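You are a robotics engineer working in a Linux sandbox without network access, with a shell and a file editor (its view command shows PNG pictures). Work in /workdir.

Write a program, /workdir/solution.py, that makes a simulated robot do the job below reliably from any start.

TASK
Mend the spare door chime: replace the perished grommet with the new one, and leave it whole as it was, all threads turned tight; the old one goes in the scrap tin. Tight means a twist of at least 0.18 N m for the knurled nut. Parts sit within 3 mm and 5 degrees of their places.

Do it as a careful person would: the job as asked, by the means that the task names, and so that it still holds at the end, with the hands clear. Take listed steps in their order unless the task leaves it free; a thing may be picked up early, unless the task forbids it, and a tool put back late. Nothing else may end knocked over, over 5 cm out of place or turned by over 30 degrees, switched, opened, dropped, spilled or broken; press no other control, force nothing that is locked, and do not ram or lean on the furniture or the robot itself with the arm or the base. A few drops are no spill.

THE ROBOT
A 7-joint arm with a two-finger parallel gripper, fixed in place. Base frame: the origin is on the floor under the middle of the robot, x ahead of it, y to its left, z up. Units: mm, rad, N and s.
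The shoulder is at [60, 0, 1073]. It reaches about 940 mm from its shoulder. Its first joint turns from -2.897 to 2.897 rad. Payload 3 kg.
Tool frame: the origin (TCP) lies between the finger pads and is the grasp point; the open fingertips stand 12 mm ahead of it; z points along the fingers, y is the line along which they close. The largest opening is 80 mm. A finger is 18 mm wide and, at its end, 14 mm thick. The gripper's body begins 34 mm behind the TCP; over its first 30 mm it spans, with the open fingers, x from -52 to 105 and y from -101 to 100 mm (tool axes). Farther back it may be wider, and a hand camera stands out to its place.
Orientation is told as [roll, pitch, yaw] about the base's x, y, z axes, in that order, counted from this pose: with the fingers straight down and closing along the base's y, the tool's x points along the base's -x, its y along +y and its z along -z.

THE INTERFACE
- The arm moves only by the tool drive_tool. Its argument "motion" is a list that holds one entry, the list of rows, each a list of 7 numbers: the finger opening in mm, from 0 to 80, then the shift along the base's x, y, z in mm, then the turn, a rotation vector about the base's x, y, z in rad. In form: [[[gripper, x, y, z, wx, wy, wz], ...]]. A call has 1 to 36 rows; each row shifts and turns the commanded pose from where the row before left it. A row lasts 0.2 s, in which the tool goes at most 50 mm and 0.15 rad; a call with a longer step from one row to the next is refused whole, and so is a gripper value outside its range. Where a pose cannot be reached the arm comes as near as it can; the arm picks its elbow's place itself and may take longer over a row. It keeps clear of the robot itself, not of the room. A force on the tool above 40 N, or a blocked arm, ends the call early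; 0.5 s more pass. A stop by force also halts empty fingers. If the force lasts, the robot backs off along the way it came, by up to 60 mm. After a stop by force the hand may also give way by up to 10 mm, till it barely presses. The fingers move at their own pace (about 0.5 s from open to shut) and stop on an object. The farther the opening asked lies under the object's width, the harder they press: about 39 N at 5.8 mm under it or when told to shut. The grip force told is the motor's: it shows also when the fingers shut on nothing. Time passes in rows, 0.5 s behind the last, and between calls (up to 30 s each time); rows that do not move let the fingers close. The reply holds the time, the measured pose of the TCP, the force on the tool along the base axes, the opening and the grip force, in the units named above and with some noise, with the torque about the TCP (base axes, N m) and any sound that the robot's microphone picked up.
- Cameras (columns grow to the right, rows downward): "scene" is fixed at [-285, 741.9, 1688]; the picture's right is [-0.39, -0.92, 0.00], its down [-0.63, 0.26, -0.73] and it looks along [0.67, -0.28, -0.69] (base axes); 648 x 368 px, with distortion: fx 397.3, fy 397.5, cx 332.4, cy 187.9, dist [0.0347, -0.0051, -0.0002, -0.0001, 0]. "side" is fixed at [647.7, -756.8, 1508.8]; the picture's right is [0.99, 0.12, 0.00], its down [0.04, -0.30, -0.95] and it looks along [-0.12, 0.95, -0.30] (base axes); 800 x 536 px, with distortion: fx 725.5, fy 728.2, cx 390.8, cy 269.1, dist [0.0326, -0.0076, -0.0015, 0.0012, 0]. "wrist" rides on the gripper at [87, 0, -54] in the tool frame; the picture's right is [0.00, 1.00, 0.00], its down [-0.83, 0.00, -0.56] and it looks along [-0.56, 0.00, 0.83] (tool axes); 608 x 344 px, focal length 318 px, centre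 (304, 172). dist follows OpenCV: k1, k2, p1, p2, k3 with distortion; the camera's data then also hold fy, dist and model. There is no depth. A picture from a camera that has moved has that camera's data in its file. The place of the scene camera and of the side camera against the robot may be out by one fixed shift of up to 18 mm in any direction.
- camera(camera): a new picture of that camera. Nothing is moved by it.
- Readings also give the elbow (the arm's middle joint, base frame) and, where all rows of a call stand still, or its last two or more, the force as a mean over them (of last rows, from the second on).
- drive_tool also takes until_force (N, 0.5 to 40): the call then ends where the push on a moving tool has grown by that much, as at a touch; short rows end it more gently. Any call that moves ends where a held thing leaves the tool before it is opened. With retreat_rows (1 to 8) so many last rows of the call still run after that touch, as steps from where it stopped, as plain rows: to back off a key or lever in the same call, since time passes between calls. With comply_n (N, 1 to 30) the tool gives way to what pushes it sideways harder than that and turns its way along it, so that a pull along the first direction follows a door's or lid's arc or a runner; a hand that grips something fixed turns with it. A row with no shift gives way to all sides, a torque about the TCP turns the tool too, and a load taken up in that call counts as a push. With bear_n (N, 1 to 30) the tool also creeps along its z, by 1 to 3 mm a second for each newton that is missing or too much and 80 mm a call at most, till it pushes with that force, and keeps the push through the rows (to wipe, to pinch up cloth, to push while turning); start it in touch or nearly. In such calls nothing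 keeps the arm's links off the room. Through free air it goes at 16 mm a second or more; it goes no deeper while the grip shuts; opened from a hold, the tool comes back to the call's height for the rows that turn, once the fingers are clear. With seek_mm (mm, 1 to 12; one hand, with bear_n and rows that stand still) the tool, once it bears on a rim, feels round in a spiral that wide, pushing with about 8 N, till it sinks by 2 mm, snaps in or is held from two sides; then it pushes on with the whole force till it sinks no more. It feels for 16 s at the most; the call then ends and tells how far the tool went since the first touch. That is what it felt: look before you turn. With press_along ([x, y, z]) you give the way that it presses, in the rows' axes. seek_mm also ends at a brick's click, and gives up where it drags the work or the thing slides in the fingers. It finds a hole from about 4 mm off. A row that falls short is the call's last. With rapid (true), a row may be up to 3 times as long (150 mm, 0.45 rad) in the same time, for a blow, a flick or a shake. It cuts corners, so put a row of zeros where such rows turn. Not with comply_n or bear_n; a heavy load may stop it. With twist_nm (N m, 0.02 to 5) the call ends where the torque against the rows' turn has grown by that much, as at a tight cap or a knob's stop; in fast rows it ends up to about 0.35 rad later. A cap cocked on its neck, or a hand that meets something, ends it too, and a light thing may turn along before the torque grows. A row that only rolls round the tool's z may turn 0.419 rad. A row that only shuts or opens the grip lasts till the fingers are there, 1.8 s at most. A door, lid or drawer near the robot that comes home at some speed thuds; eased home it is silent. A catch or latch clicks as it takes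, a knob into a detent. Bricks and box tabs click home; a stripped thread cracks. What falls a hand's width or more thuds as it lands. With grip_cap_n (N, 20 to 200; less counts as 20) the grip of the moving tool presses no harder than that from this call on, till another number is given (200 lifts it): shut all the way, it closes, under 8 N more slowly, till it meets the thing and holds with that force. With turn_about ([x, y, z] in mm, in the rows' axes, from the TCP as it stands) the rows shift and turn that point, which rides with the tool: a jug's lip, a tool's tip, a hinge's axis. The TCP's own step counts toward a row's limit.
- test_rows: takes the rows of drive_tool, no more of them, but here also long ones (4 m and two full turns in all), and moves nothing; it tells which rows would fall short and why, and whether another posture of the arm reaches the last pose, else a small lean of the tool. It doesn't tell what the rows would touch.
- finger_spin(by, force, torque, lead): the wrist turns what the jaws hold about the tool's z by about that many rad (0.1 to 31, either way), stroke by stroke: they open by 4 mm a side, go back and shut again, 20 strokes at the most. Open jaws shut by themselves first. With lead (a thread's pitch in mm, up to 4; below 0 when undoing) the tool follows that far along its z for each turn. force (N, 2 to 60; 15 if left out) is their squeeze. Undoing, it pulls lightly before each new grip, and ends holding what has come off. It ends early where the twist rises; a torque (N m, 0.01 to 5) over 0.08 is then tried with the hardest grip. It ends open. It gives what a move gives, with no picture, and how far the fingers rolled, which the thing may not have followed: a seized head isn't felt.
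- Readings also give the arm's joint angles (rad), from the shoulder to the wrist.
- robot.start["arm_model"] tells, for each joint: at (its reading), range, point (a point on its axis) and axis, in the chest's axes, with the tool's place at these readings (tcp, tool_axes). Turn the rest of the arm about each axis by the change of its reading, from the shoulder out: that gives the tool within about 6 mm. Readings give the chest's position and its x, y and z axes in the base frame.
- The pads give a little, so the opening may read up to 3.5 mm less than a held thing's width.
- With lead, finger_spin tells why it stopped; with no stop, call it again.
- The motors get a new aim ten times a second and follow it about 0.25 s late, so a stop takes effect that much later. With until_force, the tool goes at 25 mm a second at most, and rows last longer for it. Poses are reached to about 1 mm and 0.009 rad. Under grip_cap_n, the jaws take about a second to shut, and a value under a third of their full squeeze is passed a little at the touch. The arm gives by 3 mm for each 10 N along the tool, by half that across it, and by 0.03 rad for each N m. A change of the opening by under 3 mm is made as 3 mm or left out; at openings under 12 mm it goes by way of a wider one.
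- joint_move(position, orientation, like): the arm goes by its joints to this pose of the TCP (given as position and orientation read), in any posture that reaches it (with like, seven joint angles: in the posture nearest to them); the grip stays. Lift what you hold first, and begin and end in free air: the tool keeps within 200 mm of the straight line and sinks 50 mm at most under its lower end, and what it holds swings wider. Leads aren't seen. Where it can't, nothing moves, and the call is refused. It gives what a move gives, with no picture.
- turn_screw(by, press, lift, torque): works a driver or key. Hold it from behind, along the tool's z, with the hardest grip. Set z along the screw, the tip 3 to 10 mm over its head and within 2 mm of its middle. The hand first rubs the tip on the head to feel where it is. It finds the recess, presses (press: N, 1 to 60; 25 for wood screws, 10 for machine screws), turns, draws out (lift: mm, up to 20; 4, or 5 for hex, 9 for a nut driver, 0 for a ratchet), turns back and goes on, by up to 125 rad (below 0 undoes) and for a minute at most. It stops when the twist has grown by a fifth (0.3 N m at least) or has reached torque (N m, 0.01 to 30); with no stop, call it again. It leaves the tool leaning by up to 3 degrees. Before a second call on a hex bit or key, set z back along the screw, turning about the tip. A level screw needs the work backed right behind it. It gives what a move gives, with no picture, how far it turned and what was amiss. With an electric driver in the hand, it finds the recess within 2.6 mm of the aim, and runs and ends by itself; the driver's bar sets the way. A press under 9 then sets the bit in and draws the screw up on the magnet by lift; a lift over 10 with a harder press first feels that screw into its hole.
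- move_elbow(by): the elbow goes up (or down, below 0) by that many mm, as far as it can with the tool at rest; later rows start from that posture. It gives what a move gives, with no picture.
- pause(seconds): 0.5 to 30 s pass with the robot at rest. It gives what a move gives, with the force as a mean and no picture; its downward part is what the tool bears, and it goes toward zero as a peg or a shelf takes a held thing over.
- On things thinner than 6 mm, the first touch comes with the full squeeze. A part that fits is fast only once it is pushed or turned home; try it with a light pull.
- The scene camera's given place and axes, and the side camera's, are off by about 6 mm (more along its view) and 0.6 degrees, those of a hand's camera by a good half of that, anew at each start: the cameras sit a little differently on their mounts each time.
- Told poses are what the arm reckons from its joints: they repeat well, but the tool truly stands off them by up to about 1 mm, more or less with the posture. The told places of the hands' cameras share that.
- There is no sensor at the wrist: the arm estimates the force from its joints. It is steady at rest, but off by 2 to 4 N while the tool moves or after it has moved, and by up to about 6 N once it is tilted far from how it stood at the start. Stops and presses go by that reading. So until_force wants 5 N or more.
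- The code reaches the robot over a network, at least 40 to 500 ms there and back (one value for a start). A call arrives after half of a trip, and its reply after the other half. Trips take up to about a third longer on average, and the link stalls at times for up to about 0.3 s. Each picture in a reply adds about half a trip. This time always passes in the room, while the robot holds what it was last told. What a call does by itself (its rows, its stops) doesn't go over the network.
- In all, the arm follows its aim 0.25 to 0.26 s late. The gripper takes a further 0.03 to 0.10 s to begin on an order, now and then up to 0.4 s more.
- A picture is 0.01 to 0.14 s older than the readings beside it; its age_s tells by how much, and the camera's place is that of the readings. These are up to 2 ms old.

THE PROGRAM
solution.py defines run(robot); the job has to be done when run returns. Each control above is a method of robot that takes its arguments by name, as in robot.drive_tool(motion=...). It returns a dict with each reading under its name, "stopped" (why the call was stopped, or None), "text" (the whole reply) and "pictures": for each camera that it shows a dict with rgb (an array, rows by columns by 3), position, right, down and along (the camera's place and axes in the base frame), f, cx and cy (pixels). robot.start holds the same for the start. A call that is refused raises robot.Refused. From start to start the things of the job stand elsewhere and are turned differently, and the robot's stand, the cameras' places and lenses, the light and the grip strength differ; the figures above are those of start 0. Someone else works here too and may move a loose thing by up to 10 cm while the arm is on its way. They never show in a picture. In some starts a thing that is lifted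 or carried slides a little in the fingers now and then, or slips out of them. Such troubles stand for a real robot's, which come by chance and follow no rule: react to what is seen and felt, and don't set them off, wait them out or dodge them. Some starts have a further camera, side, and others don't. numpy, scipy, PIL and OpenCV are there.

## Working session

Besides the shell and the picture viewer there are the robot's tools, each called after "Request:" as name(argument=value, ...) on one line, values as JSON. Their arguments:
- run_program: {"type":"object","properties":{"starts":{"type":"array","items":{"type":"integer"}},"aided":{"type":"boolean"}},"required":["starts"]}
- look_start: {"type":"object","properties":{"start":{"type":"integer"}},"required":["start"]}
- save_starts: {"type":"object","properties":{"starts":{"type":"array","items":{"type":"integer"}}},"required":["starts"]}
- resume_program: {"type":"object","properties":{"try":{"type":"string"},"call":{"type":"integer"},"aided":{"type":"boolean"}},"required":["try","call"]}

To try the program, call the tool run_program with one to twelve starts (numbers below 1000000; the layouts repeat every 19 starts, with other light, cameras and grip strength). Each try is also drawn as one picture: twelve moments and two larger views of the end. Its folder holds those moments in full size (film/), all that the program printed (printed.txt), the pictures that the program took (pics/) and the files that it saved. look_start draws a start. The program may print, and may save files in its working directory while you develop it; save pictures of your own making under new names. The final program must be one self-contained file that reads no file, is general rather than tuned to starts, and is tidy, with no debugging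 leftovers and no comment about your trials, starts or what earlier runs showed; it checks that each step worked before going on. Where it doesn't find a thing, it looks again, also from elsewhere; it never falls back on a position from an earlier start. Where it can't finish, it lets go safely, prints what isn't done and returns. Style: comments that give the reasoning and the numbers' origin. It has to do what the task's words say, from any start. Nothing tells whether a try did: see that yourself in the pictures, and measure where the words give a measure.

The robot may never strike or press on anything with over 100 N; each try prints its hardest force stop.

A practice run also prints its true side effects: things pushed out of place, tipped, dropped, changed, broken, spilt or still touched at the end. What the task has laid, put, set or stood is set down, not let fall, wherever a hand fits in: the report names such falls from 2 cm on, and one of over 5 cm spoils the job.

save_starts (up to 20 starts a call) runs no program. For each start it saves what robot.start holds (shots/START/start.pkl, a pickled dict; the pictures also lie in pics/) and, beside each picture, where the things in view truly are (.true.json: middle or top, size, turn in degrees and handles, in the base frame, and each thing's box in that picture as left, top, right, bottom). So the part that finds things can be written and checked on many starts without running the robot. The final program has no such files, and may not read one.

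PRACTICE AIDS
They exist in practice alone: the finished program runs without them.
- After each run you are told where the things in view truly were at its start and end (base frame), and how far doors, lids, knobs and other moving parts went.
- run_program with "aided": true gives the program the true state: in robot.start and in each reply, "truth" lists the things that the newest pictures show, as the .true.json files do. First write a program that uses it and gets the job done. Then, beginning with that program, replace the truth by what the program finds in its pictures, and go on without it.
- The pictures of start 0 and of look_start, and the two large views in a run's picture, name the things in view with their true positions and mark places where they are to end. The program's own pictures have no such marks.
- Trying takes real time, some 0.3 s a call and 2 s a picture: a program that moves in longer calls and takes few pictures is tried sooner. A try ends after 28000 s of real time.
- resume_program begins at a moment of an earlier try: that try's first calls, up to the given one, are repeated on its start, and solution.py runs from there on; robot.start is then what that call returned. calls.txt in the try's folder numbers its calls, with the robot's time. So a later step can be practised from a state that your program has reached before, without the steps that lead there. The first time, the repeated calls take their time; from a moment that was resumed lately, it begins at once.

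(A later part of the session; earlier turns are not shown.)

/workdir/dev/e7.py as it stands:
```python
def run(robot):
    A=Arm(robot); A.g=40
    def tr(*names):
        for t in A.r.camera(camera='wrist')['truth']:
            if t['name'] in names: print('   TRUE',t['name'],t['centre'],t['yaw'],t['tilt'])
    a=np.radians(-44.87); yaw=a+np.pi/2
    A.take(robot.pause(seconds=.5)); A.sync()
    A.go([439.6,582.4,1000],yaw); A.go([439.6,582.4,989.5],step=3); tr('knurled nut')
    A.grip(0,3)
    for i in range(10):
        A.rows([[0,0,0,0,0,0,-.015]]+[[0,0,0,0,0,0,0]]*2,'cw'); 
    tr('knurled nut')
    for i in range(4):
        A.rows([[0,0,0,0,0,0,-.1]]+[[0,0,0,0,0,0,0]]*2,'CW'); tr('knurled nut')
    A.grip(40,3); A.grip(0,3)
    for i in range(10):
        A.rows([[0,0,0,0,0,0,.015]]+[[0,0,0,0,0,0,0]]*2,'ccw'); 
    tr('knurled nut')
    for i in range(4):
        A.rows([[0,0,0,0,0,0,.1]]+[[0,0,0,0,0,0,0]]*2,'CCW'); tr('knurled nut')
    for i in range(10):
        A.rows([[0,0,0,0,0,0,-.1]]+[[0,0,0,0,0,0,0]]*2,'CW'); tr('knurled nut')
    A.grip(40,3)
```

Request:
run_program(starts=[0,2,7,11,12,16], aided=true)

```text
start 0: the program ran to its end; ended at 663 s after 408 calls; force stops 0; side effects: none; picture: runs/021_start0/film.png
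truly, at the start (base frame, mm): new grommet middle [338.0, 516.0, 917.0], turned 113.0 degrees; chime cover middle [441.0, 582.0, 945.0], turned -45.0 degrees; knurled nut middle [441.0, 582.0, 984.0], turned -45.0 degrees; chime scrap top [189.0, 696.0, 904.0], turned -24.0 degrees; scrap tin middle [189.0, 696.0, 914.0], turned -24.0 degrees
truly, at the end (base frame, mm): new grommet middle [378.0, 584.0, 928.0], turned 38.0 degrees; grommet middle [443.0, 520.0, 928.0], turned -45.0 degrees; grommet middle [443.0, 639.0, 928.0], turned -45.0 degrees; grommet middle [497.0, 585.0, 928.0], turned -45.0 degrees; long tone bar middle [359.0, 530.0, 915.0], turned -47.0 degrees; short tone bar middle [470.0, 612.0, 936.0], turned -45.0 degrees; chime cover middle [584.0, 440.0, 930.0], turned -135.0 degrees; keeper cap middle [230.0, 608.0, 907.0], turned -45.0 degrees; keeper cap middle [468.0, 371.0, 907.0], turned -45.0 degrees; keeper cap middle [443.0, 639.0, 946.0], turned -45.0 degrees; keeper cap middle [497.0, 585.0, 946.0], turned -45.0 degrees; knurled nut middle [280.0, 658.0, 909.0], turned -68.0 degrees; perished grommet middle [191.0, 698.0, 909.0], turned -45.0 degrees; chime scrap top [189.0, 696.0, 904.0], turned -24.0 degrees; scrap tin middle [189.0, 696.0, 914.0], turned -24.0 degrees; torch middle [515.0, 798.0, 922.0], turned -155.0 degrees
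truly, parts that move: battery tester spring contact slides from 0 (shut) to 6 (open) mm: -0 at the start, -0 to -0 on the way, -0 at the end; battery tester button slides from 0 (shut) to 2 (open) mm: -0 at the start, -0 to -0 on the way, -0 at the end; anchors drawer of the organizer slides from 0 (shut) to 110 (open) mm: 0 at the start, 0 to 0 on the way, 0 at the end; faucet drawer of the organizer slides from 0 (shut) to 110 (open) mm: 0 at the start, 0 to 0 on the way, 0 at the end; washers drawer of the organizer slides from 0 (shut) to 110 (open) mm: -0 at the start, -0 to -0 on the way, -0 at the end; spare drawer of the organizer slides from 0 (shut) to 110 (open) mm: 0 at the start, 0 to 0 on the way, 0 at the end; felt drawer of the organizer slides from 0 (shut) to 110 (open) mm: 0 at the start, 0 to 0 on the way, 0 at the end; workbench right drawer slides from 0 (shut) to 370 (open) mm: 0 at the start, 0 to 0 on the way, 0 at the end
put the tone bar back: the long bar slipped out of the fingers
put the tone bar back: the hand cannot get at the long bar
put the tone bar back: the hand cannot get at the long bar
put the tone bar back: the hand cannot get at the long bar
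put the tone bar back: the hand cannot get at the long bar
put the tone bar back: the hand cannot get at the long bar
put the tone bar back: the hand cannot get at the long bar
put the tone bar back: the hand cannot get at the long bar
Not done: put the tone bar back; press the first keeper cap on; press the second keeper cap on; put the cover back; screw the nut on tight

start 2: the program ran to its end; ended at 955 s after 508 calls; force stops 0; side effects: none; picture: runs/021_start2/film.png
truly, at the start (base frame, mm): new grommet middle [357.0, 480.0, 912.0], turned -133.0 degrees; chime cover middle [476.0, 405.0, 945.0], turned -45.0 degrees; knurled nut middle [476.0, 405.0, 984.0], turned -45.0 degrees; chime scrap top [215.0, 514.0, 904.0], turned -25.0 degrees; scrap tin middle [215.0, 514.0, 914.0], turned -25.0 degrees; masking tape middle [-30.0, 791.0, 912.0], turned 135.0 degrees
truly, at the end (base frame, mm): chime cover middle [476.0, 406.0, 945.0], turned -45.0 degrees; knurled nut middle [476.0, 405.0, 984.0], turned -45.0 degrees; perished grommet middle [216.0, 517.0, 909.0], turned -45.0 degrees; chime scrap top [215.0, 514.0, 904.0], turned -25.0 degrees; torch middle [550.0, 621.0, 922.0], turned -155.0 degrees; tape measure middle [699.0, 557.0, 933.0], turned 165.0 degrees; scrap tin middle [215.0, 514.0, 914.0], turned -25.0 degrees; battery tester spring contact middle [647.0, 154.0, 925.0], slid to -0.0 (shut 0.0, open 6.0); rubber mallet middle [868.0, 331.0, 929.0], turned 143.0 degrees; battery tester middle [684.0, 147.0, 915.0], turned -53.0 degrees; battery tester button middle [677.0, 116.0, 920.0], slid to -0.0 (shut 0.0, open 2.0); workbench right drawer middle [621.0, 278.0, 731.0], slid to 0.0 (shut 0.0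, open 370.0); anchors drawer of the organizer middle [457.0, 824.0, 1099.0], slid to 0.0 (shut 0.0, open 110.0); faucet drawer of the organizer middle [457.0, 824.0, 1014.0], slid to 0.0 (shut 0.0, open 110.0); spackle tub middle [709.0, 583.0, 1423.0], turned -23.0 degrees; wood glue tub middle [639.0, 651.0, 1432.0], turned -30.0 degrees
truly, parts that move: battery tester spring contact slides from 0 (shut) to 6 (open) mm: -0 at the start, -0 to -0 on the way, -0 at the end; anchors drawer of the organizer slides from 0 (shut) to 110 (open) mm: 0 at the start, 0 to 0 on the way, 0 at the end; faucet drawer of the organizer slides from 0 (shut) to 110 (open) mm: 0 at the start, 0 to 0 on the way, 0 at the end; washers drawer of the organizer slides from 0 (shut) to 110 (open) mm: -0 at the start, -0 to -0 on the way, -0 at the end; spare drawer of the organizer slides from 0 (shut) to 110 (open) mm: 0 at the start, 0 to 0 on the way, 0 at the end; felt drawer of the organizer slides from 0 (shut) to 110 (open) mm: 0 at the start, 0 to 0 on the way, 0 at the end; battery tester button slides from 0 (shut) to 2 (open) mm: -0 at the start, -0 to -0 on the way, -0 at the end; workbench right drawer slides from 0 (shut) to 370 (open) mm: 0 at the start, 0 to 0 on the way, 0 at the end
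The chime is mended.

start 7: the program ran to its end; ended at 895 s after 504 calls; force stops 0; side effects: none; picture: runs/021_start7/film.png
truly, at the start (base frame, mm): new grommet middle [558.0, -146.0, 905.0], turned 10.0 degrees; chime cover middle [723.0, 50.0, 945.0], turned -90.0 degrees; knurled nut middle [723.0, 50.0, 984.0], turned -90.0 degrees; chime scrap top [637.0, 328.0, 904.0], turned -114.0 degrees
truly, at the end (base frame, mm): new grommet middle [681.0, 97.0, 928.0], turned 10.0 degrees; chime cover middle [723.0, 50.0, 945.0], turned -90.0 degrees; knurled nut middle [723.0, 50.0, 984.0], turned -86.0 degrees; perished grommet middle [637.0, 329.0, 909.0], turned -92.0 degrees; chime scrap top [637.0, 328.0, 904.0], turned -114.0 degrees; torch middle [928.0, 150.0, 922.0], turned 160.0 degrees; tape measure middle [988.0, 0.0, 933.0], turned 120.0 degrees; scrap tin middle [637.0, 328.0, 914.0], turned -114.0 degrees; battery tester spring contact middle [666.0, -248.0, 925.0], slid to -0.0 (shut 0.0, open 6.0); rubber mallet middle [948.0, -280.0, 929.0], turned 98.0 degrees; battery tester middle [688.0, -280.0, 915.0], turned -98.0 degrees; battery tester button middle [661.0, -296.0, 920.0], slid to -0.0 (shut 0.0, open 2.0); workbench right drawer middle [735.0, -142.0, 731.0], slid to 0.0 (shut 0.0, open 370.0); anchors drawer of the organizer middle [1006.0, 359.0, 1099.0], slid to 0.0 (shut 0.0, open 110.0); faucet drawer of the organizer middle [1006.0, 359.0, 1014.0], slid to 0.0 (shut 0.0, open 110.0); spackle tub middle [1013.0, 11.0, 1423.0], turned -68.0 degrees
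truly, parts that move: battery tester spring contact slides from 0 (shut) to 6 (open) mm: -0 at the start, -0 to -0 on the way, -0 at the end; battery tester button slides from 0 (shut) to 2 (open) mm: -0 at the start, -0 to -0 on the way, -0 at the end; anchors drawer of the organizer slides from 0 (shut) to 110 (open) mm: 0 at the start, 0 to 0 on the way, 0 at the end; faucet drawer of the organizer slides from 0 (shut) to 110 (open) mm: 0 at the start, 0 to 0 on the way, 0 at the end; washers drawer of the organizer slides from 0 (shut) to 110 (open) mm: -0 at the start, -0 to -0 on the way, -0 at the end; spare drawer of the organizer slides from 0 (shut) to 110 (open) mm: 0 at the start, 0 to 0 on the way, 0 at the end; felt drawer of the organizer slides from 0 (shut) to 110 (open) mm: 0 at the start, 0 to 0 on the way, 0 at the end; workbench right drawer slides from 0 (shut) to 370 (open) mm: 0 at the start, 0 to 0 on the way, 0 at the end
The chime is mended.

start 11: the program ran to its end; ended at 832 s after 483 calls; force stops 0; side effects: none; picture: runs/021_start11/film.png
truly, at the start (base frame, mm): new grommet middle [390.0, 522.0, 912.0], turned 37.0 degrees; chime cover middle [476.0, 405.0, 945.0], turned -45.0 degrees; knurled nut middle [476.0, 405.0, 984.0], turned -45.0 degrees; chime scrap top [263.0, 507.0, 904.0], turned -60.0 degrees; scrap tin middle [263.0, 507.0, 914.0], turned -60.0 degrees
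truly, at the end (base frame, mm): new grommet middle [413.0, 408.0, 928.0], turned -56.0 degrees; chime cover middle [476.0, 406.0, 945.0], turned -45.0 degrees; knurled nut middle [476.0, 405.0, 984.0], turned -41.0 degrees; perished grommet middle [266.0, 511.0, 909.0], turned -45.0 degrees; chime scrap top [264.0, 507.0, 904.0], turned -60.0 degrees; torch middle [550.0, 621.0, 922.0], turned -155.0 degrees; scrap tin middle [264.0, 507.0, 914.0], turned -60.0 degrees; tape measure middle [699.0, 557.0, 933.0], turned 165.0 degrees; battery tester spring contact middle [647.0, 154.0, 925.0], slid to -0.0 (shut 0.0, open 6.0); rubber mallet middle [868.0, 331.0, 929.0], turned 143.0 degrees; battery tester middle [684.0, 147.0, 915.0], turned -53.0 degrees; battery tester button middle [677.0, 116.0, 920.0], slid to -0.0 (shut 0.0, open 2.0); workbench right drawer middle [621.0, 278.0, 731.0], slid to 0.0 (shut 0.0, open 370.0); anchors drawer of the organizer middle [457.0, 824.0, 1099.0], slid to 0.0 (shut 0.0, open 110.0); faucet drawer of the organizer middle [457.0, 824.0, 1014.0], slid to 0.0 (shut 0.0, open 110.0); spackle tub middle [709.0, 583.0, 1423.0], turned -23.0 degrees
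truly, parts that move: battery tester spring contact slides from 0 (shut) to 6 (open) mm: -0 at the start, -0 to -0 on the way, -0 at the end; anchors drawer of the organizer slides from 0 (shut) to 110 (open) mm: 0 at the start, 0 to 0 on the way, 0 at the end; faucet drawer of the organizer slides from 0 (shut) to 110 (open) mm: 0 at the start, 0 to 0 on the way, 0 at the end; washers drawer of the organizer slides from 0 (shut) to 110 (open) mm: -0 at the start, -0 to -0 on the way, -0 at the end; spare drawer of the organizer slides from 0 (shut) to 110 (open) mm: 0 at the start, 0 to 0 on the way, 0 at the end; felt drawer of the organizer slides from 0 (shut) to 110 (open) mm: 0 at the start, 0 to 0 on the way, 0 at the end; battery tester button slides from 0 (shut) to 2 (open) mm: -0 at the start, -0 to -0 on the way, -0 at the end; workbench right drawer slides from 0 (shut) to 370 (open) mm: 0 at the start, 0 to 0 on the way, 0 at the end
The chime is mended.

start 12: the program ran to its end; ended at 979 s after 614 calls; force stops 0; side effects: none; picture: runs/021_start12/film.png
truly, at the start (base frame, mm): new grommet middle [538.0, 387.0, 905.0], turned -163.0 degrees; chime cover middle [441.0, 582.0, 945.0], turned -45.0 degrees; knurled nut middle [441.0, 582.0, 984.0], turned -45.0 degrees; chime scrap top [174.0, 708.0, 904.0], turned -18.0 degrees
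truly, at the end (base frame, mm): new grommet middle [378.0, 584.0, 928.0], turned -114.0 degrees; chime cover middle [441.0, 582.0, 945.0], turned -46.0 degrees; knurled nut middle [441.0, 582.0, 984.0], turned -37.0 degrees; perished grommet middle [174.0, 707.0, 909.0], turned -45.0 degrees; chime scrap top [174.0, 708.0, 904.0], turned -18.0 degrees; torch middle [515.0, 798.0, 922.0], turned -155.0 degrees; tape measure middle [663.0, 734.0, 933.0], turned 165.0 degrees; battery tester spring contact middle [612.0, 331.0, 925.0], slid to -0.0 (shut 0.0, open 6.0); scrap tin middle [174.0, 708.0, 914.0], turned -18.0 degrees; rubber mallet middle [833.0, 508.0, 929.0], turned 143.0 degrees; battery tester middle [649.0, 324.0, 915.0], turned -53.0 degrees; battery tester button middle [641.0, 293.0, 920.0], slid to -0.0 (shut 0.0, open 2.0); workbench right drawer middle [585.0, 455.0, 731.0], slid to 0.0 (shut 0.0, open 370.0); anchors drawer of the organizer middle [422.0, 1000.0, 1099.0], slid to 0.0 (shut 0.0, open 110.0); faucet drawer of the organizer middle [422.0, 1000.0, 1014.0], slid to 0.0 (shut 0.0, open 110.0); spackle tub middle [673.0, 759.0, 1423.0], turned -23.0 degrees
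truly, parts that move: battery tester spring contact slides from 0 (shut) to 6 (open) mm: -0 at the start, -0 to -0 on the way, -0 at the end; battery tester button slides from 0 (shut) to 2 (open) mm: -0 at the start, -0 to -0 on the way, -0 at the end; anchors drawer of the organizer slides from 0 (shut) to 110 (open) mm: 0 at the start, 0 to 0 on the way, 0 at the end; faucet drawer of the organizer slides from 0 (shut) to 110 (open) mm: 0 at the start, 0 to 0 on the way, 0 at the end; washers drawer of the organizer slides from 0 (shut) to 110 (open) mm: -0 at the start, -0 to -0 on the way, -0 at the end; spare drawer of the organizer slides from 0 (shut) to 110 (open) mm: 0 at the start, 0 to 0 on the way, 0 at the end; felt drawer of the organizer slides from 0 (shut) to 110 (open) mm: 0 at the start, 0 to 0 on the way, 0 at the end; workbench right drawer slides from 0 (shut) to 370 (open) mm: 0 at the start, 0 to 0 on the way, 0 at the end
The chime is mended.

start 16: the program ran to its end; ended at 4 s after 2 calls; force stops 0; side effects: none; picture: runs/021_start16/film.png
truly, at the start (base frame, mm): new grommet middle [343.0, 360.0, 912.0], turned -154.0 degrees; chime cover middle [299.0, 511.0, 945.0], turned -45.0 degrees; knurled nut middle [299.0, 511.0, 984.0], turned -45.0 degrees; chime scrap top [102.0, 687.0, 904.0], turned -24.0 degrees; battery tester spring contact middle [470.0, 260.0, 925.0], slid to -0.0 (shut 0.0, open 6.0); battery tester button middle [500.0, 222.0, 920.0], slid to -0.0 (shut 0.0, open 2.0); battery tester middle [508.0, 253.0, 915.0], turned -53.0 degrees
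truly, at the end (base frame, mm): new grommet middle [343.0, 360.0, 912.0], turned -154.0 degrees; chime cover middle [299.0, 511.0, 945.0], turned -45.0 degrees; knurled nut middle [299.0, 511.0, 984.0], turned -45.0 degrees; chime scrap top [102.0, 687.0, 904.0], turned -24.0 degrees; battery tester spring contact middle [470.0, 260.0, 925.0], slid to -0.0 (shut 0.0, open 6.0); battery tester button middle [500.0, 222.0, 920.0], slid to -0.0 (shut 0.0, open 2.0); battery tester middle [508.0, 253.0, 915.0], turned -53.0 degrees
truly, parts that move: battery tester spring contact slides from 0 (shut) to 6 (open) mm: -0 at the start, -0 to -0 on the way, -0 at the end; battery tester button slides from 0 (shut) to 2 (open) mm: -0 at the start, -0 to -0 on the way, -0 at the end
  File "solution.py", line 1316, in survey
    views = [self.sight_chime(), *self.look_round(stations)]
             ~~~~~~~~~~~~~~~~^^
  File "solution.py", line 1298, in sight_chime
    for view in self.look_round([((0, -40, 30), 90, 0.15, 340)]):
                ~~~~~~~~~~~~~~~^^^^^^^^^^^^^^^^^^^^^^^^^^^^^^^^^
  File "solution.py", line 926, in look_round
    yield from self.look_at(np.array(target, float), np.radians(yaw),
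               ~~~~~~~~~~~~^^^^^^^^^^^^^^^^^^^^^^^^^^^^^^^^^^^^^^^^^^
                            tilt, distance)
                            ^^^^^^^^^^^^^^^
  File "solution.py", line 919, in look_at
    if self.arm.can_reach(route):
       ~~~~~~~~~~~~~~~~~~^^^^^^^
  File "solution.py", line 163, in can_reach
    return 'would fall short' not in self.robot.test_rows(motion=[rows])
                                     ~~~~~~~~~~~~~~~~~~~~^^^^^^^^^^^^^^^
  File "solution.py", line 1661, in call
    rep = f(**k); _DEV['n'] += 1
           ~~~~~~~~~~~~^^
Refused: 80.1 is not a number from 0 to 80
```

```bash
cd /workdir/runs; grep -v '^#' 021_start0/log.txt | cut -c1-200 | sed -n '/put the tone bar back/,$p' | head -60; ls 021_start0/pics | tail -20
```

```text
== put the tone bar back call 283
  go [ -61.56 -132.52   71.8 ] 180 0
  still long bar True rating 0.58 [ -35.33 -132.59   27.  ] true-est [0.3 1.  0.5] tilt 0 yaw 0
  still long bar True rating 0.53 [ -35.5  -132.69   27.  ] true-est [0.5 1.1 0.5] tilt 0 yaw 0
  go [-25.95 -42.18  76.81] 180 0
!! put the tone bar back: the long bar slipped out of the fingers
  spot long bar [(0.65, [-21.0, -95.0, 14.0]), (0.39, [-16.0, -95.0, 15.0]), (0.37, [-57.0, -93.0, 14.0])]
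  examine long bar True rating 0.69 [-20.89 -95.13  14.76] lean 4 0 true-est [0.7 1.  0.8] tilt 0 yaw -2
!! put the tone bar back: the hand cannot get at the long bar
  spot long bar [(0.65, [-21.0, -95.0, 14.0]), (0.38, [-57.0, -93.0, 14.0]), (0.37, [-64.0, -93.0, 13.0])]
  examine long bar True rating 0.68 [-21.06 -95.1   14.08] lean 4 0 true-est [0.9 1.  1.4] tilt 0 yaw -2
!! put the tone bar back: the hand cannot get at the long bar
  spot long bar [(0.65, [-21.0, -95.0, 13.0]), (0.38, [-48.0, -94.0, 13.0]), (0.36, [-64.0, -93.0, 14.0])]
  examine long bar True rating 0.68 [-21.24 -95.09  14.65] lean 4 0 true-est [1.1 1.  0.9] tilt 0 yaw -2
!! put the tone bar back: the hand cannot get at the long bar
  spot long bar [(0.66, [-21.0, -95.0, 13.0]), (0.37, [-57.0, -93.0, 14.0]), (0.35, [11.0, -97.0, 16.0])]
  examine long bar True rating 0.68 [-21.01 -95.18  14.43] lean 3 0 true-est [0.9 1.1 1.1] tilt 0 yaw -2
!! put the tone bar back: the hand cannot get at the long bar
  spot long bar [(0.66, [-21.0, -95.0, 14.0]), (0.38, [-48.0, -94.0, 13.0]), (0.37, [-65.0, -93.0, 14.0])]
  examine long bar True rating 0.68 [-21.21 -94.99  14.36] lean 3 0 true-est [1.1 0.9 1.2] tilt 0 yaw -2
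!! put the tone bar back: the hand cannot get at the long bar
  spot long bar [(0.65, [-21.0, -95.0, 14.0]), (0.64, [-21.0, -95.0, 16.0]), (0.38, [-57.0, -93.0, 13.0])]
  examine long bar True rating 0.69 [-21.2  -95.21  14.73] lean 4 0 true-est [1.1 1.1 0.8] tilt 0 yaw -2
!! put the tone bar back: the hand cannot get at the long bar
  spot long bar [(0.66, [-21.0, -95.0, 13.0]), (0.37, [-48.0, -94.0, 14.0]), (0.36, [-64.0, -93.0, 14.0])]
  examine long bar True rating 0.68 [-21.16 -95.05  14.34] lean 3 0 true-est [1.  0.9 1.2] tilt 0 yaw -2
!! put the tone bar back: the hand cannot get at the long bar
!! Not done: put the tone bar back; press the first keeper cap on; press the second keeper cap on; put the cover back; screw the nut on tight
403_wrist.json
403_wrist.png
407_wrist.json
407_wrist.png
411_wrist.json
411_wrist.png
415_wrist.json
415_wrist.png
419_wrist.json
419_wrist.png
423_wrist.json
423_wrist.png
428_wrist.json
428_wrist.png
432_wrist.json
432_wrist.png
436_wrist.json
436_wrist.png
440_wrist.json
440_wrist.png
```

View /workdir/runs/021_start0/film.png

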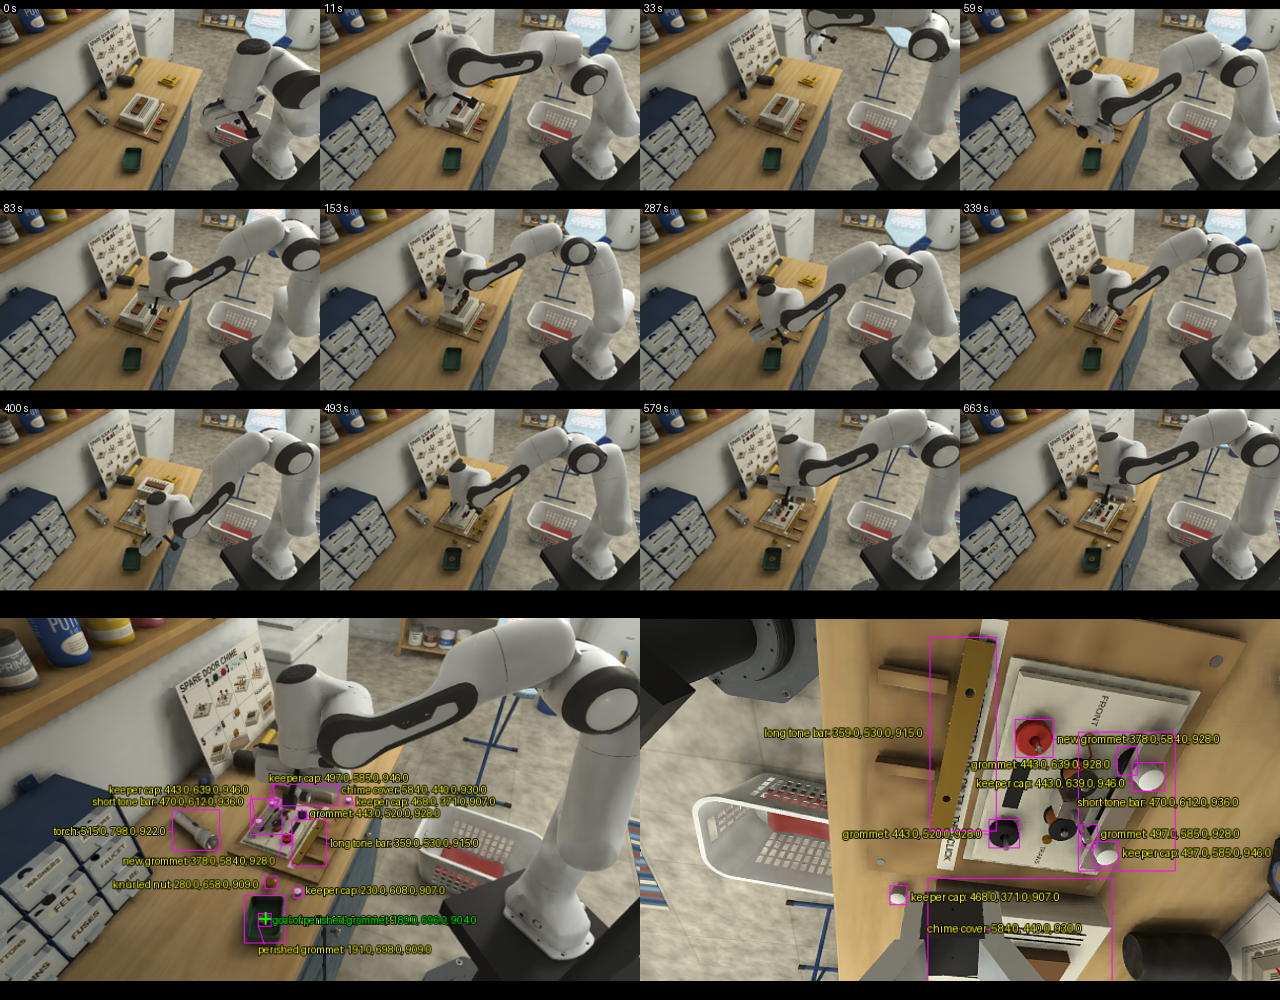

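```bash
cd /workdir/runs; for r in 021_start0 021_start2 021_start7 021_start11 021_start12; do echo "--- $r"; grep -E 'twist |SLID|seek_mm|snap|thud|crack' $r/log.txt | cut -c1-170; grep -E '^  (still|examine)' $r/log.txt | awk '{for(i=1;i<=NF;i++) if($i=="rating") {r=$(i+1); n=$1" "$2" "$3; if(!(n in m)||r<m[n]) m[n]=r}} END{for(n in m) printf "%s %s; ", n, m[n]; print ""}'; done
```

```text
--- 021_start0
# 276 drive_ 2 t 497.8 [-46.1 -42.6  34.9] F [-0.2, -1.0, 0.9] Tz 0.1 w 25.0 {'bear_n': 8, 'seek_mm': 4} the tool went since the first touch: [-0.7, -1.5, -25.2] | stoppe
still keeper cap 0.58; still cover True 0.6; examine scrap tin 0.63; still scrap tin 0.59; still old grommet 0.55; still long bar 0.5; still new grommet 0.59; examine long bar 0.68; still knurled nut 0.59; examine new grommet 0.76; 
--- 021_start2
# 275 drive_ 2 t 514.6 [-45.6 -43.1  34.5] F [0.5, -0.2, 3.1] Tz 0.19 w 25.1 {'bear_n': 8, 'seek_mm': 4} the tool went since the first touch: [-0.4, -0.6, -24.8] | stoppe
# 330 drive_ 2 t 586.0 [-45.8 -43.2  53.6] F [-1.0, -0.1, 2.0] Tz 0.08 w 16.2 {'bear_n': 8, 'seek_mm': 4} the tool went since the first touch: [-0.6, -0.5, -6.3] | stoppe
# 341 drive_ 1 t 599.8 [-46.2 -41.7  65.3] F [-4.0, -0.6, 15.0] Tz 0.01 w 0.0  heard: snap
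# 378 drive_ 1 t 643.9 [ 45.9 -42.   65.2] F [-5.8, -3.0, 19.4] Tz -0.11 w 0.0  heard: snap
  twist 0.08
  twist 0.2
  twist -0.02
  twist 0.13
  twist -0.05
  twist 0.2
still keeper cap 0.62; still cover True 0.59; examine scrap tin 0.65; still scrap tin 0.59; still new grommet 0.56; still old grommet 0.52; still long bar 0.49; still knurled nut 0.55; examine new grommet 0.69; 
--- 021_start7
# 313 drive_ 1 t 529.1 [-45.9 -42.7  65.3] F [-9.0, -0.7, 20.7] Tz -0.01 w 0.0  heard: snap
# 340 drive_ 2 t 558.3 [ 46.9 -43.9  53.5] F [-1.1, 1.2, 1.3] Tz -0.01 w 16.2 {'bear_n': 8, 'seek_mm': 4} the tool went since the first touch: [-0.4, -0.1, -6.0] | stoppe
# 354 drive_ 1 t 573.5 [ 46.  -41.6  65.4] F [-9.0, 1.1, 19.5] Tz 0.01 w 0.0  heard: snap
  twist 0.02
  twist 0.25
  twist 0.04
  twist 0.2
  twist 0.15
  twist 0.32
  twist 0.04
  twist 0.29
still keeper cap 0.54; still cover True 0.54; examine scrap tin 0.66; still scrap tin 0.61; still new grommet 0.71; still old grommet 0.56; still long bar 0.48; still knurled nut 0.57; examine new grommet 0.81; 
--- 021_start11
# 287 drive_ 2 t 474.4 [-46.2 -43.3  34.4] F [-1.7, -0.1, 0.1] Tz 0.23 w 24.8 {'bear_n': 8, 'seek_mm': 4} the tool went since the first touch: [-1.4, -1.2, -25.9] | stopp
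# 342 drive_ 2 t 533.5 [-45.7 -43.4  53.4] F [0.8, -1.0, 1.5] Tz -0.02 w 16.2 {'bear_n': 8, 'seek_mm': 4} the tool went since the first touch: [-0.3, -0.2, -5.9] | stoppe
# 354 drive_ 1 t 545.7 [-46.3 -42.3  65.8] F [-4.2, -5.6, 17.5] Tz -0.01 w 0.0  heard: snap
# 382 drive_ 2 t 574.3 [ 46.2 -43.3  53. ] F [-1.1, -0.5, 2.5] Tz 0.01 w 16.2 {'bear_n': 8, 'seek_mm': 4} the tool went since the first touch: [-1.3, -0.7, -7.0] | stoppe
# 394 drive_ 1 t 586.4 [ 46.3 -42.4  65.6] F [-7.3, -4.6, 18.1] Tz 0.16 w 0.0  heard: snap
  twist -0.03
  twist 0.22
still keeper cap 0.64; still cover True 0.6; examine scrap tin 0.67; still scrap tin 0.58; still new grommet 0.59; still old grommet 0.54; still long bar 0.48; still knurled nut 0.55; examine new grommet 0.65; 
--- 021_start12
# 275 drive_ 2 t 464.6 [-45.4 -42.4  35.2] F [0.2, -0.8, 2.5] Tz 0.26 w 23.6 {'bear_n': 8, 'seek_mm': 4} the tool went since the first touch: [-0.8, -2.2, -24.6] | stoppe
# 330 drive_ 2 t 524.6 [-45.1 -43.4  53.7] F [-0.7, 0.0, 3.0] Tz 0.08 w 16.1 {'bear_n': 8, 'seek_mm': 4} the tool went since the first touch: [-0.1, -0.8, -6.0] | stopped
# 344 drive_ 1 t 538.6 [-46.9 -42.2  65.5] F [-3.1, -4.2, 20.1] Tz 0.2 w 0.0  heard: snap
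# 372 drive_ 2 t 570.3 [ 46.8 -43.7  53.6] F [-1.7, 3.0, 2.4] Tz 0.19 w 16.2 {'bear_n': 8, 'seek_mm': 4} the tool went since the first touch: [-0.2, -0.9, 0.2] | stopped 
# 384 drive_ 1 t 583.1 [ 46.  -42.3  65.6] F [-4.1, -2.3, 15.3] Tz 0.12 w 0.0  heard: snap
  twist 0.16
  twist 0.27
  twist 0.04
  twist 0.26
  twist 0.15
  twist 0.22
  twist 0.24
  twist 0.33
  twist 0.14
  twist 0.31
  twist 0.1
  twist 0.21
  twist 0.13
  twist 0.15
  twist 0.09
  twist 0.34
still keeper cap 0.6; still cover True 0.59; examine scrap tin 0.63; still scrap tin 0.6; still old grommet 0.52; still long bar 0.5; still new grommet 0.62; still knurled nut 0.58; examine new grommet 0.8; 
```

```bash
cd /workdir/runs; sed -n '/== screw the nut/,$p' 021_start12/log.txt | grep -v 'miss' | cut -c1-230 | awk '/drive_ 1 /{printf "%s ", $(NF-2); next} {print}' | head -70; tail -5 021_start12/calls.txt | cut -c1-200
```

```text
== screw the nut on tight call 416
  go [-167.7   -59.98   47.8 ] 60 0
# 418 drive_ 18 t 622.8 [-167.6  -60.    62.6] F [0.0, 0.0, 0.3] Tz 0.1 w 49.9  
0.23 # 420 drive_ 2 t 624.7 [-167.6  -59.7   47.8] F [-1.2, 0.1, 3.1] Tz 0.24 w 35.9 {'grip_cap_n': 200} 
0.24 # 422 camera wrist
  still knurled nut True rating 0.71 [-167.66  -59.85    7.5 ] true-est [0.5 0.1 1.2] tilt 0 yaw -21
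0.2 # 424 drive_ 4 t 627.9 [-167.8  -59.9   12.8] F [-2.5, 1.3, 3.4] Tz -0.04 w 35.9 {'until_force': 6.0} 
-0.04 # 426 camera wrist
  still knurled nut True rating 0.58 [-167.72  -59.5     7.5 ] true-est [ 0.6 -0.3  1.2] tilt 0 yaw -21
# 427 drive_ 2 t 630.1 [-167.8  -59.9   12.8] F [-2.4, 1.4, 3.4] Tz -0.04 w 25.2 {'grip_cap_n': 200} 
# 428 drive_ 7 t 632.1 [-167.1  -60.1   32.3] F [-0.9, 1.3, -0.5] Tz 0.32 w 25.2  
  go [  0.16  -0.57 111.82] 90 0
0.11 # 430 drive_ 11 t 635.7 [  0.3  -0.8 111.8] F [-1.5, 1.1, 1.6] Tz 0.17 w 25.2  
0.16 # 432 camera wrist
  hold knurled nut  still 0.61 [-0.3 -0.   5.4] -0.2 moved 0.61 [-0.3  0.   5.4] -0.2 TRUE [-0.2  0.7  4.9] tilt 0 yaw 9 (hand yaw 90 tilt -0 w 25.2)
# 433 drive_ 3 t 637.9 [  0.4  -0.8 107.4] F [-1.0, 0.9, 2.1] Tz 0.09 w 25.2 {'until_force': 6.0} 
# 434 drive_ 2 t 638.9 [  0.7  -0.5 104.8] F [-0.6, 0.9, 1.2] Tz 0.18 w 25.2 {'until_force': 6.0} 
# 435 drive_ 2 t 639.9 [  0.1  -0.5 102.4] F [0.5, 0.9, 1.5] Tz 0.22 w 25.2 {'until_force': 6.0} 
# 436 drive_ 2 t 640.9 [  0.5  -0.6 100.9] F [0.8, 1.0, 1.9] Tz 0.24 w 25.2 {'until_force': 6.0} 
# 437 drive_ 8 t 642.6 [ 0.3 -0.5 93.9] F [0.6, 0.8, 2.3] Tz 0.13 w 25.2 {'until_force': 6.0} stopped in row 6: the force on the tool changed by as much as was asked; the commanded pose now lies on the row's line, as far along as 
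# 438 drive_ 2 t 643.8 [ 0.3 -0.5 93.9] F [0.4, 0.7, 2.1] Tz 0.13 w 36.2 {'grip_cap_n': 200} 
# 439 drive_ 2 t 644.8 [ 0.3 -0.5 93.9] F [0.3, 0.8, 2.1] Tz 0.13 w 36.2 {'grip_cap_n': 200} 
0.13 # 441 finger  t 695.1 [ 0.4  0.  92.7] F [0.2, 1.4, 0.5] Tz 0.15 w 39.4 {'by': 12.6, 'lead': np.float64(1.0), 'force': 15} fingers rolled: 12.601 | strokes: 6
# 442 drive_ 2 t 696.1 [ 0.5 -0.  92.6] F [0.1, 1.4, 0.4] Tz 0.15 w 36.4 {'grip_cap_n': 200} 
0.11 # 444 finger  t 746.6 [ 0.7 -0.5 90.8] F [0.0, -0.5, 0.6] Tz 0.05 w 39.4 {'by': 12.6, 'lead': np.float64(1.0), 'force': 15} fingers rolled: 12.601 | strokes: 6
# 445 drive_ 2 t 747.6 [ 0.7 -0.5 90.8] F [0.1, -0.5, 0.6] Tz 0.05 w 36.4 {'grip_cap_n': 200} 
0.14 # 447 finger  t 804.5 [ 0.7 -0.1 88.7] F [-0.4, 1.1, 2.0] Tz 0.04 w 39.5 {'by': 12.6, 'lead': np.float64(1.0), 'force': 15} fingers rolled: 12.584 | strokes: 6
# 448 drive_ 2 t 805.5 [ 0.7 -0.1 88.7] F [-0.4, 1.2, 1.9] Tz 0.04 w 36.5 {'grip_cap_n': 200} 
# 449 drive_ 2 t 806.4 [-0.6 -0.2 88.6] F [1.0, 1.0, 1.1] Tz 0.01 w 36.5  
0.07 0.07 0.09 0.11 0.22 0.25 0.13 0.18   twist 0.16
# 458 drive_ 2 t 814.0 [ 0.7 -0.4 88.5] F [0.3, 0.8, 0.9] Tz 0.19 w 25.1 {'grip_cap_n': 200} 
# 459 drive_ 10 t 816.6 [ 0.3 -0.6 88.5] F [-1.1, 1.2, 0.1] Tz 0.06 w 25.4  
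0.18 0.2 0.26 0.28 0.29 0.28 0.24 0.26   twist 0.27
# 468 drive_ 2 t 824.1 [ 0.1 -0.7 88.5] F [-0.9, 0.6, -0.4] Tz 0.04 w 36.1 {'grip_cap_n': 200} 
# 469 drive_ 13 t 827.3 [-0.3 -0.5 88.1] F [-0.3, 1.0, -0.9] Tz -0.13 w 36.1  
0.08 0.07 0.1 0.09 0.1 0.06 -0.02 -0.08   twist 0.04
# 478 drive_ 2 t 834.9 [ 0.6 -0.3 88.3] F [0.5, 1.0, 1.6] Tz -0.08 w 25.2 {'grip_cap_n': 200} 
# 479 drive_ 10 t 837.5 [ 0.2 -0.7 88.3] F [-0.4, 0.1, -0.8] Tz 0.1 w 25.4  
0.01 0.11 0.16 0.18 0.24 0.27 0.32 0.38   twist 0.26
# 488 drive_ 2 t 845.0 [-0.2 -0.9 88.5] F [0.1, -1.1, 0.7] Tz 0.21 w 36.2 {'grip_cap_n': 200} 
# 489 drive_ 13 t 848.2 [-0.  -0.4 88.7] F [-0.1, 1.4, 0.4] Tz 0.03 w 36.2  
0.01 0.07 0.1 0.09 0.19 0.21 0.18 0.15   twist 0.15
# 498 drive_ 2 t 855.8 [-0.   0.  88.3] F [2.0, 0.1, 1.4] Tz 0.23 w 25.3 {'grip_cap_n': 200} 
# 499 drive_ 10 t 858.4 [ 0.1 -0.5 88.4] F [-1.2, 1.4, 2.0] Tz 0.27 w 25.4  
0.35 0.27 0.28 0.16 0.2 0.21 0.28 0.2   twist 0.22
# 508 drive_ 2 t 866.0 [-0.1 -0.7 88.3] F [0.5, 1.4, 1.7] Tz 0.02 w 36.2 {'grip_cap_n': 200} 
# 509 drive_ 13 t 869.2 [-0.1 -0.  88.3] F [0.2, 2.5, 1.2] Tz 0.18 w 36.2  
0.17 0.19 0.26 0.29 0.23 0.25 0.24 0.19   twist 0.24
# 518 drive_ 2 t 876.7 [ 0.1  0.3 88.4] F [0.8, 1.0, 2.4] Tz 0.0 w 25.3 {'grip_cap_n': 200} 
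# 519 drive_ 10 t 879.3 [ 0.1 -0.3 88.4] F [-1.6, 0.6, 1.4] Tz 0.25 w 25.4  
0.25 0.29 0.33 0.35 0.33 0.35 0.32 0.3   twist 0.33
# 528 drive_ 2 t 886.9 [-0.  -0.5 88.6] F [-1.6, 1.1, 1.2] Tz 0.04 w 36.2 {'grip_cap_n': 200} 
# 529 drive_ 13 t 890.0 [-0.3 -0.5 88.7] F [-0.5, 0.0, 0.1] Tz 0.2 w 36.2  
0.21 0.2 0.18 0.18 0.14 0.15 0.11 0.11   twist 0.14
# 538 drive_ 2 t 897.6 [ 0.5 -0.  88.7] F [0.3, 2.5, 1.5] Tz 0.28 w 25.3 {'grip_cap_n': 200} 
# 539 drive_ 10 t 900.3 [ 0.2 -0.2 88.6] F [-0.5, 1.3, 2.2] Tz 0.47 w 25.4  
0.4 0.36 0.35 0.33 0.32 0.36 0.32 0.18   twist 0.31
# 548 drive_ 2 t 907.9 [-0.  -0.4 88.6] F [-0.7, 2.2, 2.8] Tz 0.14 w 36.2 {'grip_cap_n': 200} 
# 549 drive_ 13 t 911.0 [ 0.4 -0.1 88.7] F [-2.7, 1.1, 1.5] Tz 0.08 w 36.2  
0.09 0.09 0.15 0.13 0.1 0.13 0.05 0.04   twist 0.1
# 558 drive_ 2 t 918.6 [ 0.3  0.1 88.6] F [-0.8, 0.4, 3.2] Tz 0.17 w 25.3 {'grip_cap_n': 200} 
# 559 drive_ 10 t 921.2 [ 0.1 -0.2 88.6] F [-0.4, 0.5, 1.3] Tz 0.35 w 25.4  
0.26 0.26 0.29 0.23 0.26 0.22 0.19 0.05   twist 0.21
# 568 drive_ 2 t 928.8 [ 0.1 -0.5 88.8] F [-1.0, -0.1, 1.6] Tz 0.04 w 36.2 {'grip_cap_n': 200} 
# 569 drive_ 13 t 932.0 [ 0.1 -0.5 88.9] F [1.4, 1.3, 1.3] Tz 0.21 w 36.2  
0.21 0.2 0.12 0.15 0.17 0.15 0.06 0.1   twist 0.13
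# 578 drive_ 2 t 939.5 [ 0.1  0.  88.9] F [2.0, 0.7, 2.0] Tz 0.22 w 25.3 {'grip_cap_n': 200} 
# 579 drive_ 10 t 942.1 [ 0.1 -0.5 88.9] F [-2.4, 0.4, 2.9] Tz 0.04 w 25.4  
0.18 0.18 0.2 0.18 0.04 0.16 0.16 0.15   twist 0.15
# 588 drive_ 2 t 949.6 [-0.2 -0.7 88.9] F [-1.5, 0.6, 1.8] Tz 0.06 w 36.2 {'grip_cap_n': 200} 
610 973.1 s drive_tool
611 974.1 s drive_tool
612 974.9 s drive_tool
613 975.0 s camera
614 978.9 s drive_tool
```

```bash
cd /workdir/runs; for r in 020_start1 021_start2 021_start7 021_start11 021_start12; do echo "--- $r"; grep -E 'finger|knurled nut' $r/log.txt | cut -c1-330 | sed -e 's/F \[[^]]*\]//' ; done | cut -c1-290 | head -48
```

```text
--- 020_start1
  still knurled nut True rating 0.64 [-0.14 -0.31 82.5 ] true-est [-1.   0.1  2. ] tilt 0 yaw 0
  still knurled nut True rating 0.62 [-0.47 -0.08 82.5 ] true-est [-0.7 -0.1  2. ] tilt 0 yaw 0
# 85 finger  t 168.8 [-0.8  0.6 91.1]  Tz 0.1 w 39.4 {'by': -12.6, 'lead': np.float64(-1.0), 'force': 45} fingers rolled: -12.601 | strokes: 6
# 88 finger  t 228.2 [-0.6  0.8 92.8]  Tz 0.07 w 39.6 {'by': -12.6, 'lead': np.float64(-1.0), 'force': 25} fingers rolled: -12.601 | strokes: 5
# 91 finger  t 288.1 [-0.6  0.1 94.9]  Tz -0.06 w 39.6 {'by': -12.6, 'lead': np.float64(-1.0), 'force': 25} fingers rolled: -12.601 | strokes: 5
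  hold knurled nut  still 0.57 [-0.1  0.   6.5] -3.0 moved 0.58 [-0.1 -0.   5.7] 1.1 TRUE [-0.3  0.2  4.2] tilt 0 yaw -25 (hand yaw 60 tilt -0 w 25.2)
  still knurled nut True rating 0.67 [-167.58  -51.56    7.5 ] true-est [-0.3 -0.   2. ] tilt 0 yaw -25
  still knurled nut True rating 0.67 [-167.8   -51.58    7.5 ] true-est [-0.1 -0.   2. ] tilt 0 yaw -25
  still knurled nut True rating 0.58 [-167.54  -51.96    7.5 ] true-est [-0.3  0.4  2. ] tilt 0 yaw -25
  hold knurled nut  still 0.65 [-0.1  0.   5.1] -1.1 moved 0.65 [-0.1 -0.   5.1] -1.1 TRUE [-0.6  0.9  3.7] tilt 0 yaw 5 (hand yaw 90 tilt -0 w 25.2)
# 418 finger  t 772.1 [-0.6  0.4 93.1]  Tz 0.16 w 40.6 {'by': 12.6, 'lead': np.float64(1.0), 'force': 15} fingers rolled: 12.601 | strokes: 6
# 421 finger  t 823.6 [-0.6  0.1 89.9]  Tz 0.24 w 40.6 {'by': 12.6, 'lead': np.float64(1.0), 'force': 15} fingers rolled: 12.601 | strokes: 6
# 424 finger  t 882.3 [-0.5  0.4 89.5]  Tz 0.12 w 40.3 {'by': 12.6, 'lead': np.float64(1.0), 'force': 15} fingers rolled: 12.601 | strokes: 6
  check_home knurled nut seen [-0.14 -0.31 82.5 ] [-0.47 -0.08 82.5 ]
  still knurled nut True rating 0.67 [-0.37 -0.66 82.5 ] true-est [-0.8  0.5  2. ] tilt 0 yaw 5
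--- 021_start2
  still knurled nut True rating 0.63 [-0.04 -0.3  82.5 ] true-est [0.2 0.6 1.1] tilt 0 yaw 0
  still knurled nut True rating 0.58 [-0.09 -0.   82.5 ] true-est [0.2 0.3 1.1] tilt 0 yaw 0
# 84 finger  t 154.4 [ 0.   0.  91.4]  Tz -0.02 w 39.3 {'by': -12.6, 'lead': np.float64(-1.0), 'force': 45} fingers rolled: -12.601 | strokes: 5
# 87 finger  t 213.6 [-0.2 -0.  92.8]  Tz 0.17 w 39.6 {'by': -12.6, 'lead': np.float64(-1.0), 'force': 25} fingers rolled: -12.601 | strokes: 5
# 90 finger  t 273.6 [-0.2  0.5 96.1]  Tz -0.02 w 39.6 {'by': -12.6, 'lead': np.float64(-1.0), 'force': 25} fingers rolled: -12.601 | strokes: 5
  hold knurled nut  still 0.53 [-0.2 -0.   5.8] -1.5 moved 0.54 [-0.2 -0.   5.2] 0.8 TRUE [-0.2  0.2  4.7] tilt 0 yaw -16 (hand yaw 75 tilt 0 w 25.4)
  still knurled nut True rating 0.69 [-167.8   -76.17    7.5 ] true-est [-0.4  0.   1.1] tilt 0 yaw -16
  still knurled nut True rating 0.67 [-167.86  -76.04    7.5 ] true-est [-0.3 -0.1  1.1] tilt 0 yaw -16
  still knurled nut True rating 0.55 [-167.82  -75.65    7.5 ] true-est [-0.3 -0.5  1.1] tilt 0 yaw -16
  hold knurled nut  still 0.63 [-0.5 -0.   5.8] -1.0 moved 0.63 [-0.5  0.   5.8] -1.1 TRUE [-0.7 -0.6  5.1] tilt 0 yaw -1 (hand yaw 90 tilt 0 w 25.4)
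# 435 finger  t 767.3 [-0.4  0.2 92.1]  Tz 0.01 w 40.6 {'by': 12.6, 'lead': np.float64(1.0), 'force': 15} fingers rolled: 12.601 | strokes: 6
# 438 finger  t 819.4 [-0.4 -0.4 91.4]  Tz 0.04 w 39.6 {'by': 12.6, 'lead': np.float64(1.0), 'force': 15} fingers rolled: 12.601 | strokes: 6
# 441 finger  t 871.3 [-0.1 -0.5 88.2]  Tz 0.05 w 40.3 {'by': 12.6, 'lead': np.float64(1.0), 'force': 15} fingers rolled: 12.601 | strokes: 6
  check_home knurled nut seen [-0.04 -0.3  82.5 ] [-0.09 -0.   82.5 ]
  still knurled nut True rating 0.63 [ 0.36 -0.27 82.5 ] true-est [-0.2  0.5  1.1] tilt 0 yaw 0
--- 021_start7
  still knurled nut True rating 0.65 [ 0.42 -0.3  82.5 ] true-est [0.2 0.2 0.8] tilt 0 yaw 0
  still knurled nut True rating 0.63 [ 0.29 -0.01 82.5 ] true-est [ 0.4 -0.1  0.8] tilt 0 yaw 0
# 85 finger  t 153.1 [ 0.5  0.4 90.6]  Tz 0.13 w 39.3 {'by': -12.6, 'lead': np.float64(-1.0), 'force': 45} fingers rolled: -12.601 | strokes: 6
# 88 finger  t 211.6 [ 0.5  0.1 93.4]  Tz 0.09 w 39.6 {'by': -12.6, 'lead': np.float64(-1.0), 'force': 25} fingers rolled: -12.601 | strokes: 5
# 91 finger  t 268.8 [ 0.8 -0.6 99.8]  Tz -0.13 w 25.4 {'by': -12.6, 'lead': np.float64(-1.0), 'force': 25} fingers rolled: -12.601 | strokes: 5 | stopped: it has come off its thread and is still held
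  hold knurled nut  still 0.57 [-0.1  0.   6.9] -2.5 moved 0.57 [-0.1  0.   6.9] -2.4 TRUE [-0.   0.3  5.8] tilt 0 yaw -25 (hand yaw 60 tilt 0 w 25.4)
  still knurled nut True rating 0.71 [-168.55  -52.58    7.5 ] true-est [0.2 0.5 0.8] tilt 0 yaw -25
  still knurled nut True rating 0.72 [-168.59  -52.31    7.5 ] true-est [0.2 0.2 0.8] tilt 0 yaw -25
  still knurled nut True rating 0.57 [-168.76  -52.42    7.5 ] true-est [0.4 0.3 0.8] tilt 0 yaw -25
  hold knurled nut  still 0.58 [1.1 0.  5.7] -1.5 moved 0.58 [1.1 0.  5.7] -1.4 TRUE [ 0.3 -0.   5.9] tilt 0 yaw 5 (hand yaw 90 tilt 0 w 25.4)
# 411 finger  t 688.1 [ 0.5  0.5 92.7]  Tz -0.03 w 40.6 {'by': 12.6, 'lead': np.float64(1.0), 'force': 15} fingers rolled: 12.601 | strokes: 6
# 414 finger  t 740.2 [ 0.6  0.1 90.4]  Tz 0.07 w 40.6 {'by': 12.6, 'lead': np.float64(1.0), 'force': 15} fingers rolled: 12.601 | strokes: 6
# 417 finger  t 798.5 [ 0.6 -0.1 89.8]  Tz -0.1 w 40.3 {'by': 12.6, 'lead': np.float64(1.0), 'force': 15} fingers rolled: 12.601 | strokes: 6
  check_home knurled nut seen [ 0.42 -0.3  82.5 ] [ 0.29 -0.01 82.5 ]
  still knurled nut True rating 0.66 [ 0.27 -0.05 82.5 ] true-est [ 0.4 -0.1  0.8] tilt 0 yaw 4
```

```bash
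cd /workdir; ls runs; ls dev; grep -l twist_nm runs/*/printed.txt runs/*/log.txt dev/*.py 2>/dev/null; grep -h -E 'twist_nm|torque' runs/*/printed.txt runs/*/log.txt 2>/dev/null | cut -c1-260 | head -40
```

```text
002_start0
003_start0
004_start0
005_start0
006_start0
007_start0
008_start0
009_start0
010_start11
010_start2
010_start7
011_start0
011_start11
011_start12
011_start2
011_start3
011_start7
012_start0
013_start0
014_start0
015_start0
016_start0
017_start0
017_start1
018_start1
019_start1
020_start1
021_start0
021_start11
021_start12
021_start16
021_start2
021_start7
build.sh
cal0.pkl
calib.py
calib2.py
devtail.py
e1.py
e2.py
e3.py
e4.py
e5.py
e6.py
e7.py
lib0.py
mont.py
ortho.py
rl.py
s_job.py
src
t_b.py
t_coarse.py
t_col.py
t_cp.py
t_f.py
t_f2.py
t_fit.py
t_fit2.py
t_fit3.py
t_h.py
t_h2.py
t_h3.py
t_m2.py
t_map.py
t_n.py
t_o.py
tl.py
wrist_torque: [0.06, -0.24, -0.01]
wrist_torque: [-0.02, -0.06, -0.02]
wrist_torque: [-0.12, -0.02, -0.15]
wrist_torque: [-0.02, -0.03, -0.07]
wrist_torque: [-0.18, 0.04, -0.07]
wrist_torque: [-0.22, 0.05, -0.22]
wrist_torque: [-0.01, 0.02, 0.07]
wrist_torque: [-0.18, 0.19, -0.05]
wrist_torque: [-0.24, -0.15, -0.13]
wrist_torque: [0.02, -0.08, -0.04]
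wrist_torque: [-0.14, -0.13, -0.06]
```

```bash
cd /workdir; grep -l twist dev/*.py; grep -n -i -B2 -A12 'twist' dev/e7.py dev/e6.py | head -90; for r in 007 008 009 012 013; do echo == $r; grep -i -E 'twist|spin|Tz' runs/${r}_start0/printed.txt | cut -c1-220 | tail -14; done
```

```text
dev/devtail.py
== 007
== 008
spin t 536.3 p [439.5, 582.5, 992.4] o [0.0, 0.005, 0.761] F [0.2, 1.1, -1.7] T [-0.18, 0.19, -0.05] w 39.4 ff 0.1 stop  []
spin t 586.6 p [439.7, 582.5, 988.8] o [0.009, 0.009, 0.712] F [0.1, 0.9, 0.4] T [-0.24, -0.15, -0.13] w 40.3 ff 0.0 stop  []
spin t 643.8 p [438.6, 581.5, 988.8] o [0.012, 0.024, 0.679] F [-0.5, -0.2, -0.7] T [0.02, -0.08, -0.04] w 60.2 ff 0.1 stop  []
spin t 710.0 p [439.5, 582.4, 988.8] o [0.012, 0.026, 0.653] F [-0.4, 0.2, -1.8] T [-0.14, -0.13, -0.06] w 59.5 ff 0.1 stop  []
== 009
== 012
== 013
```

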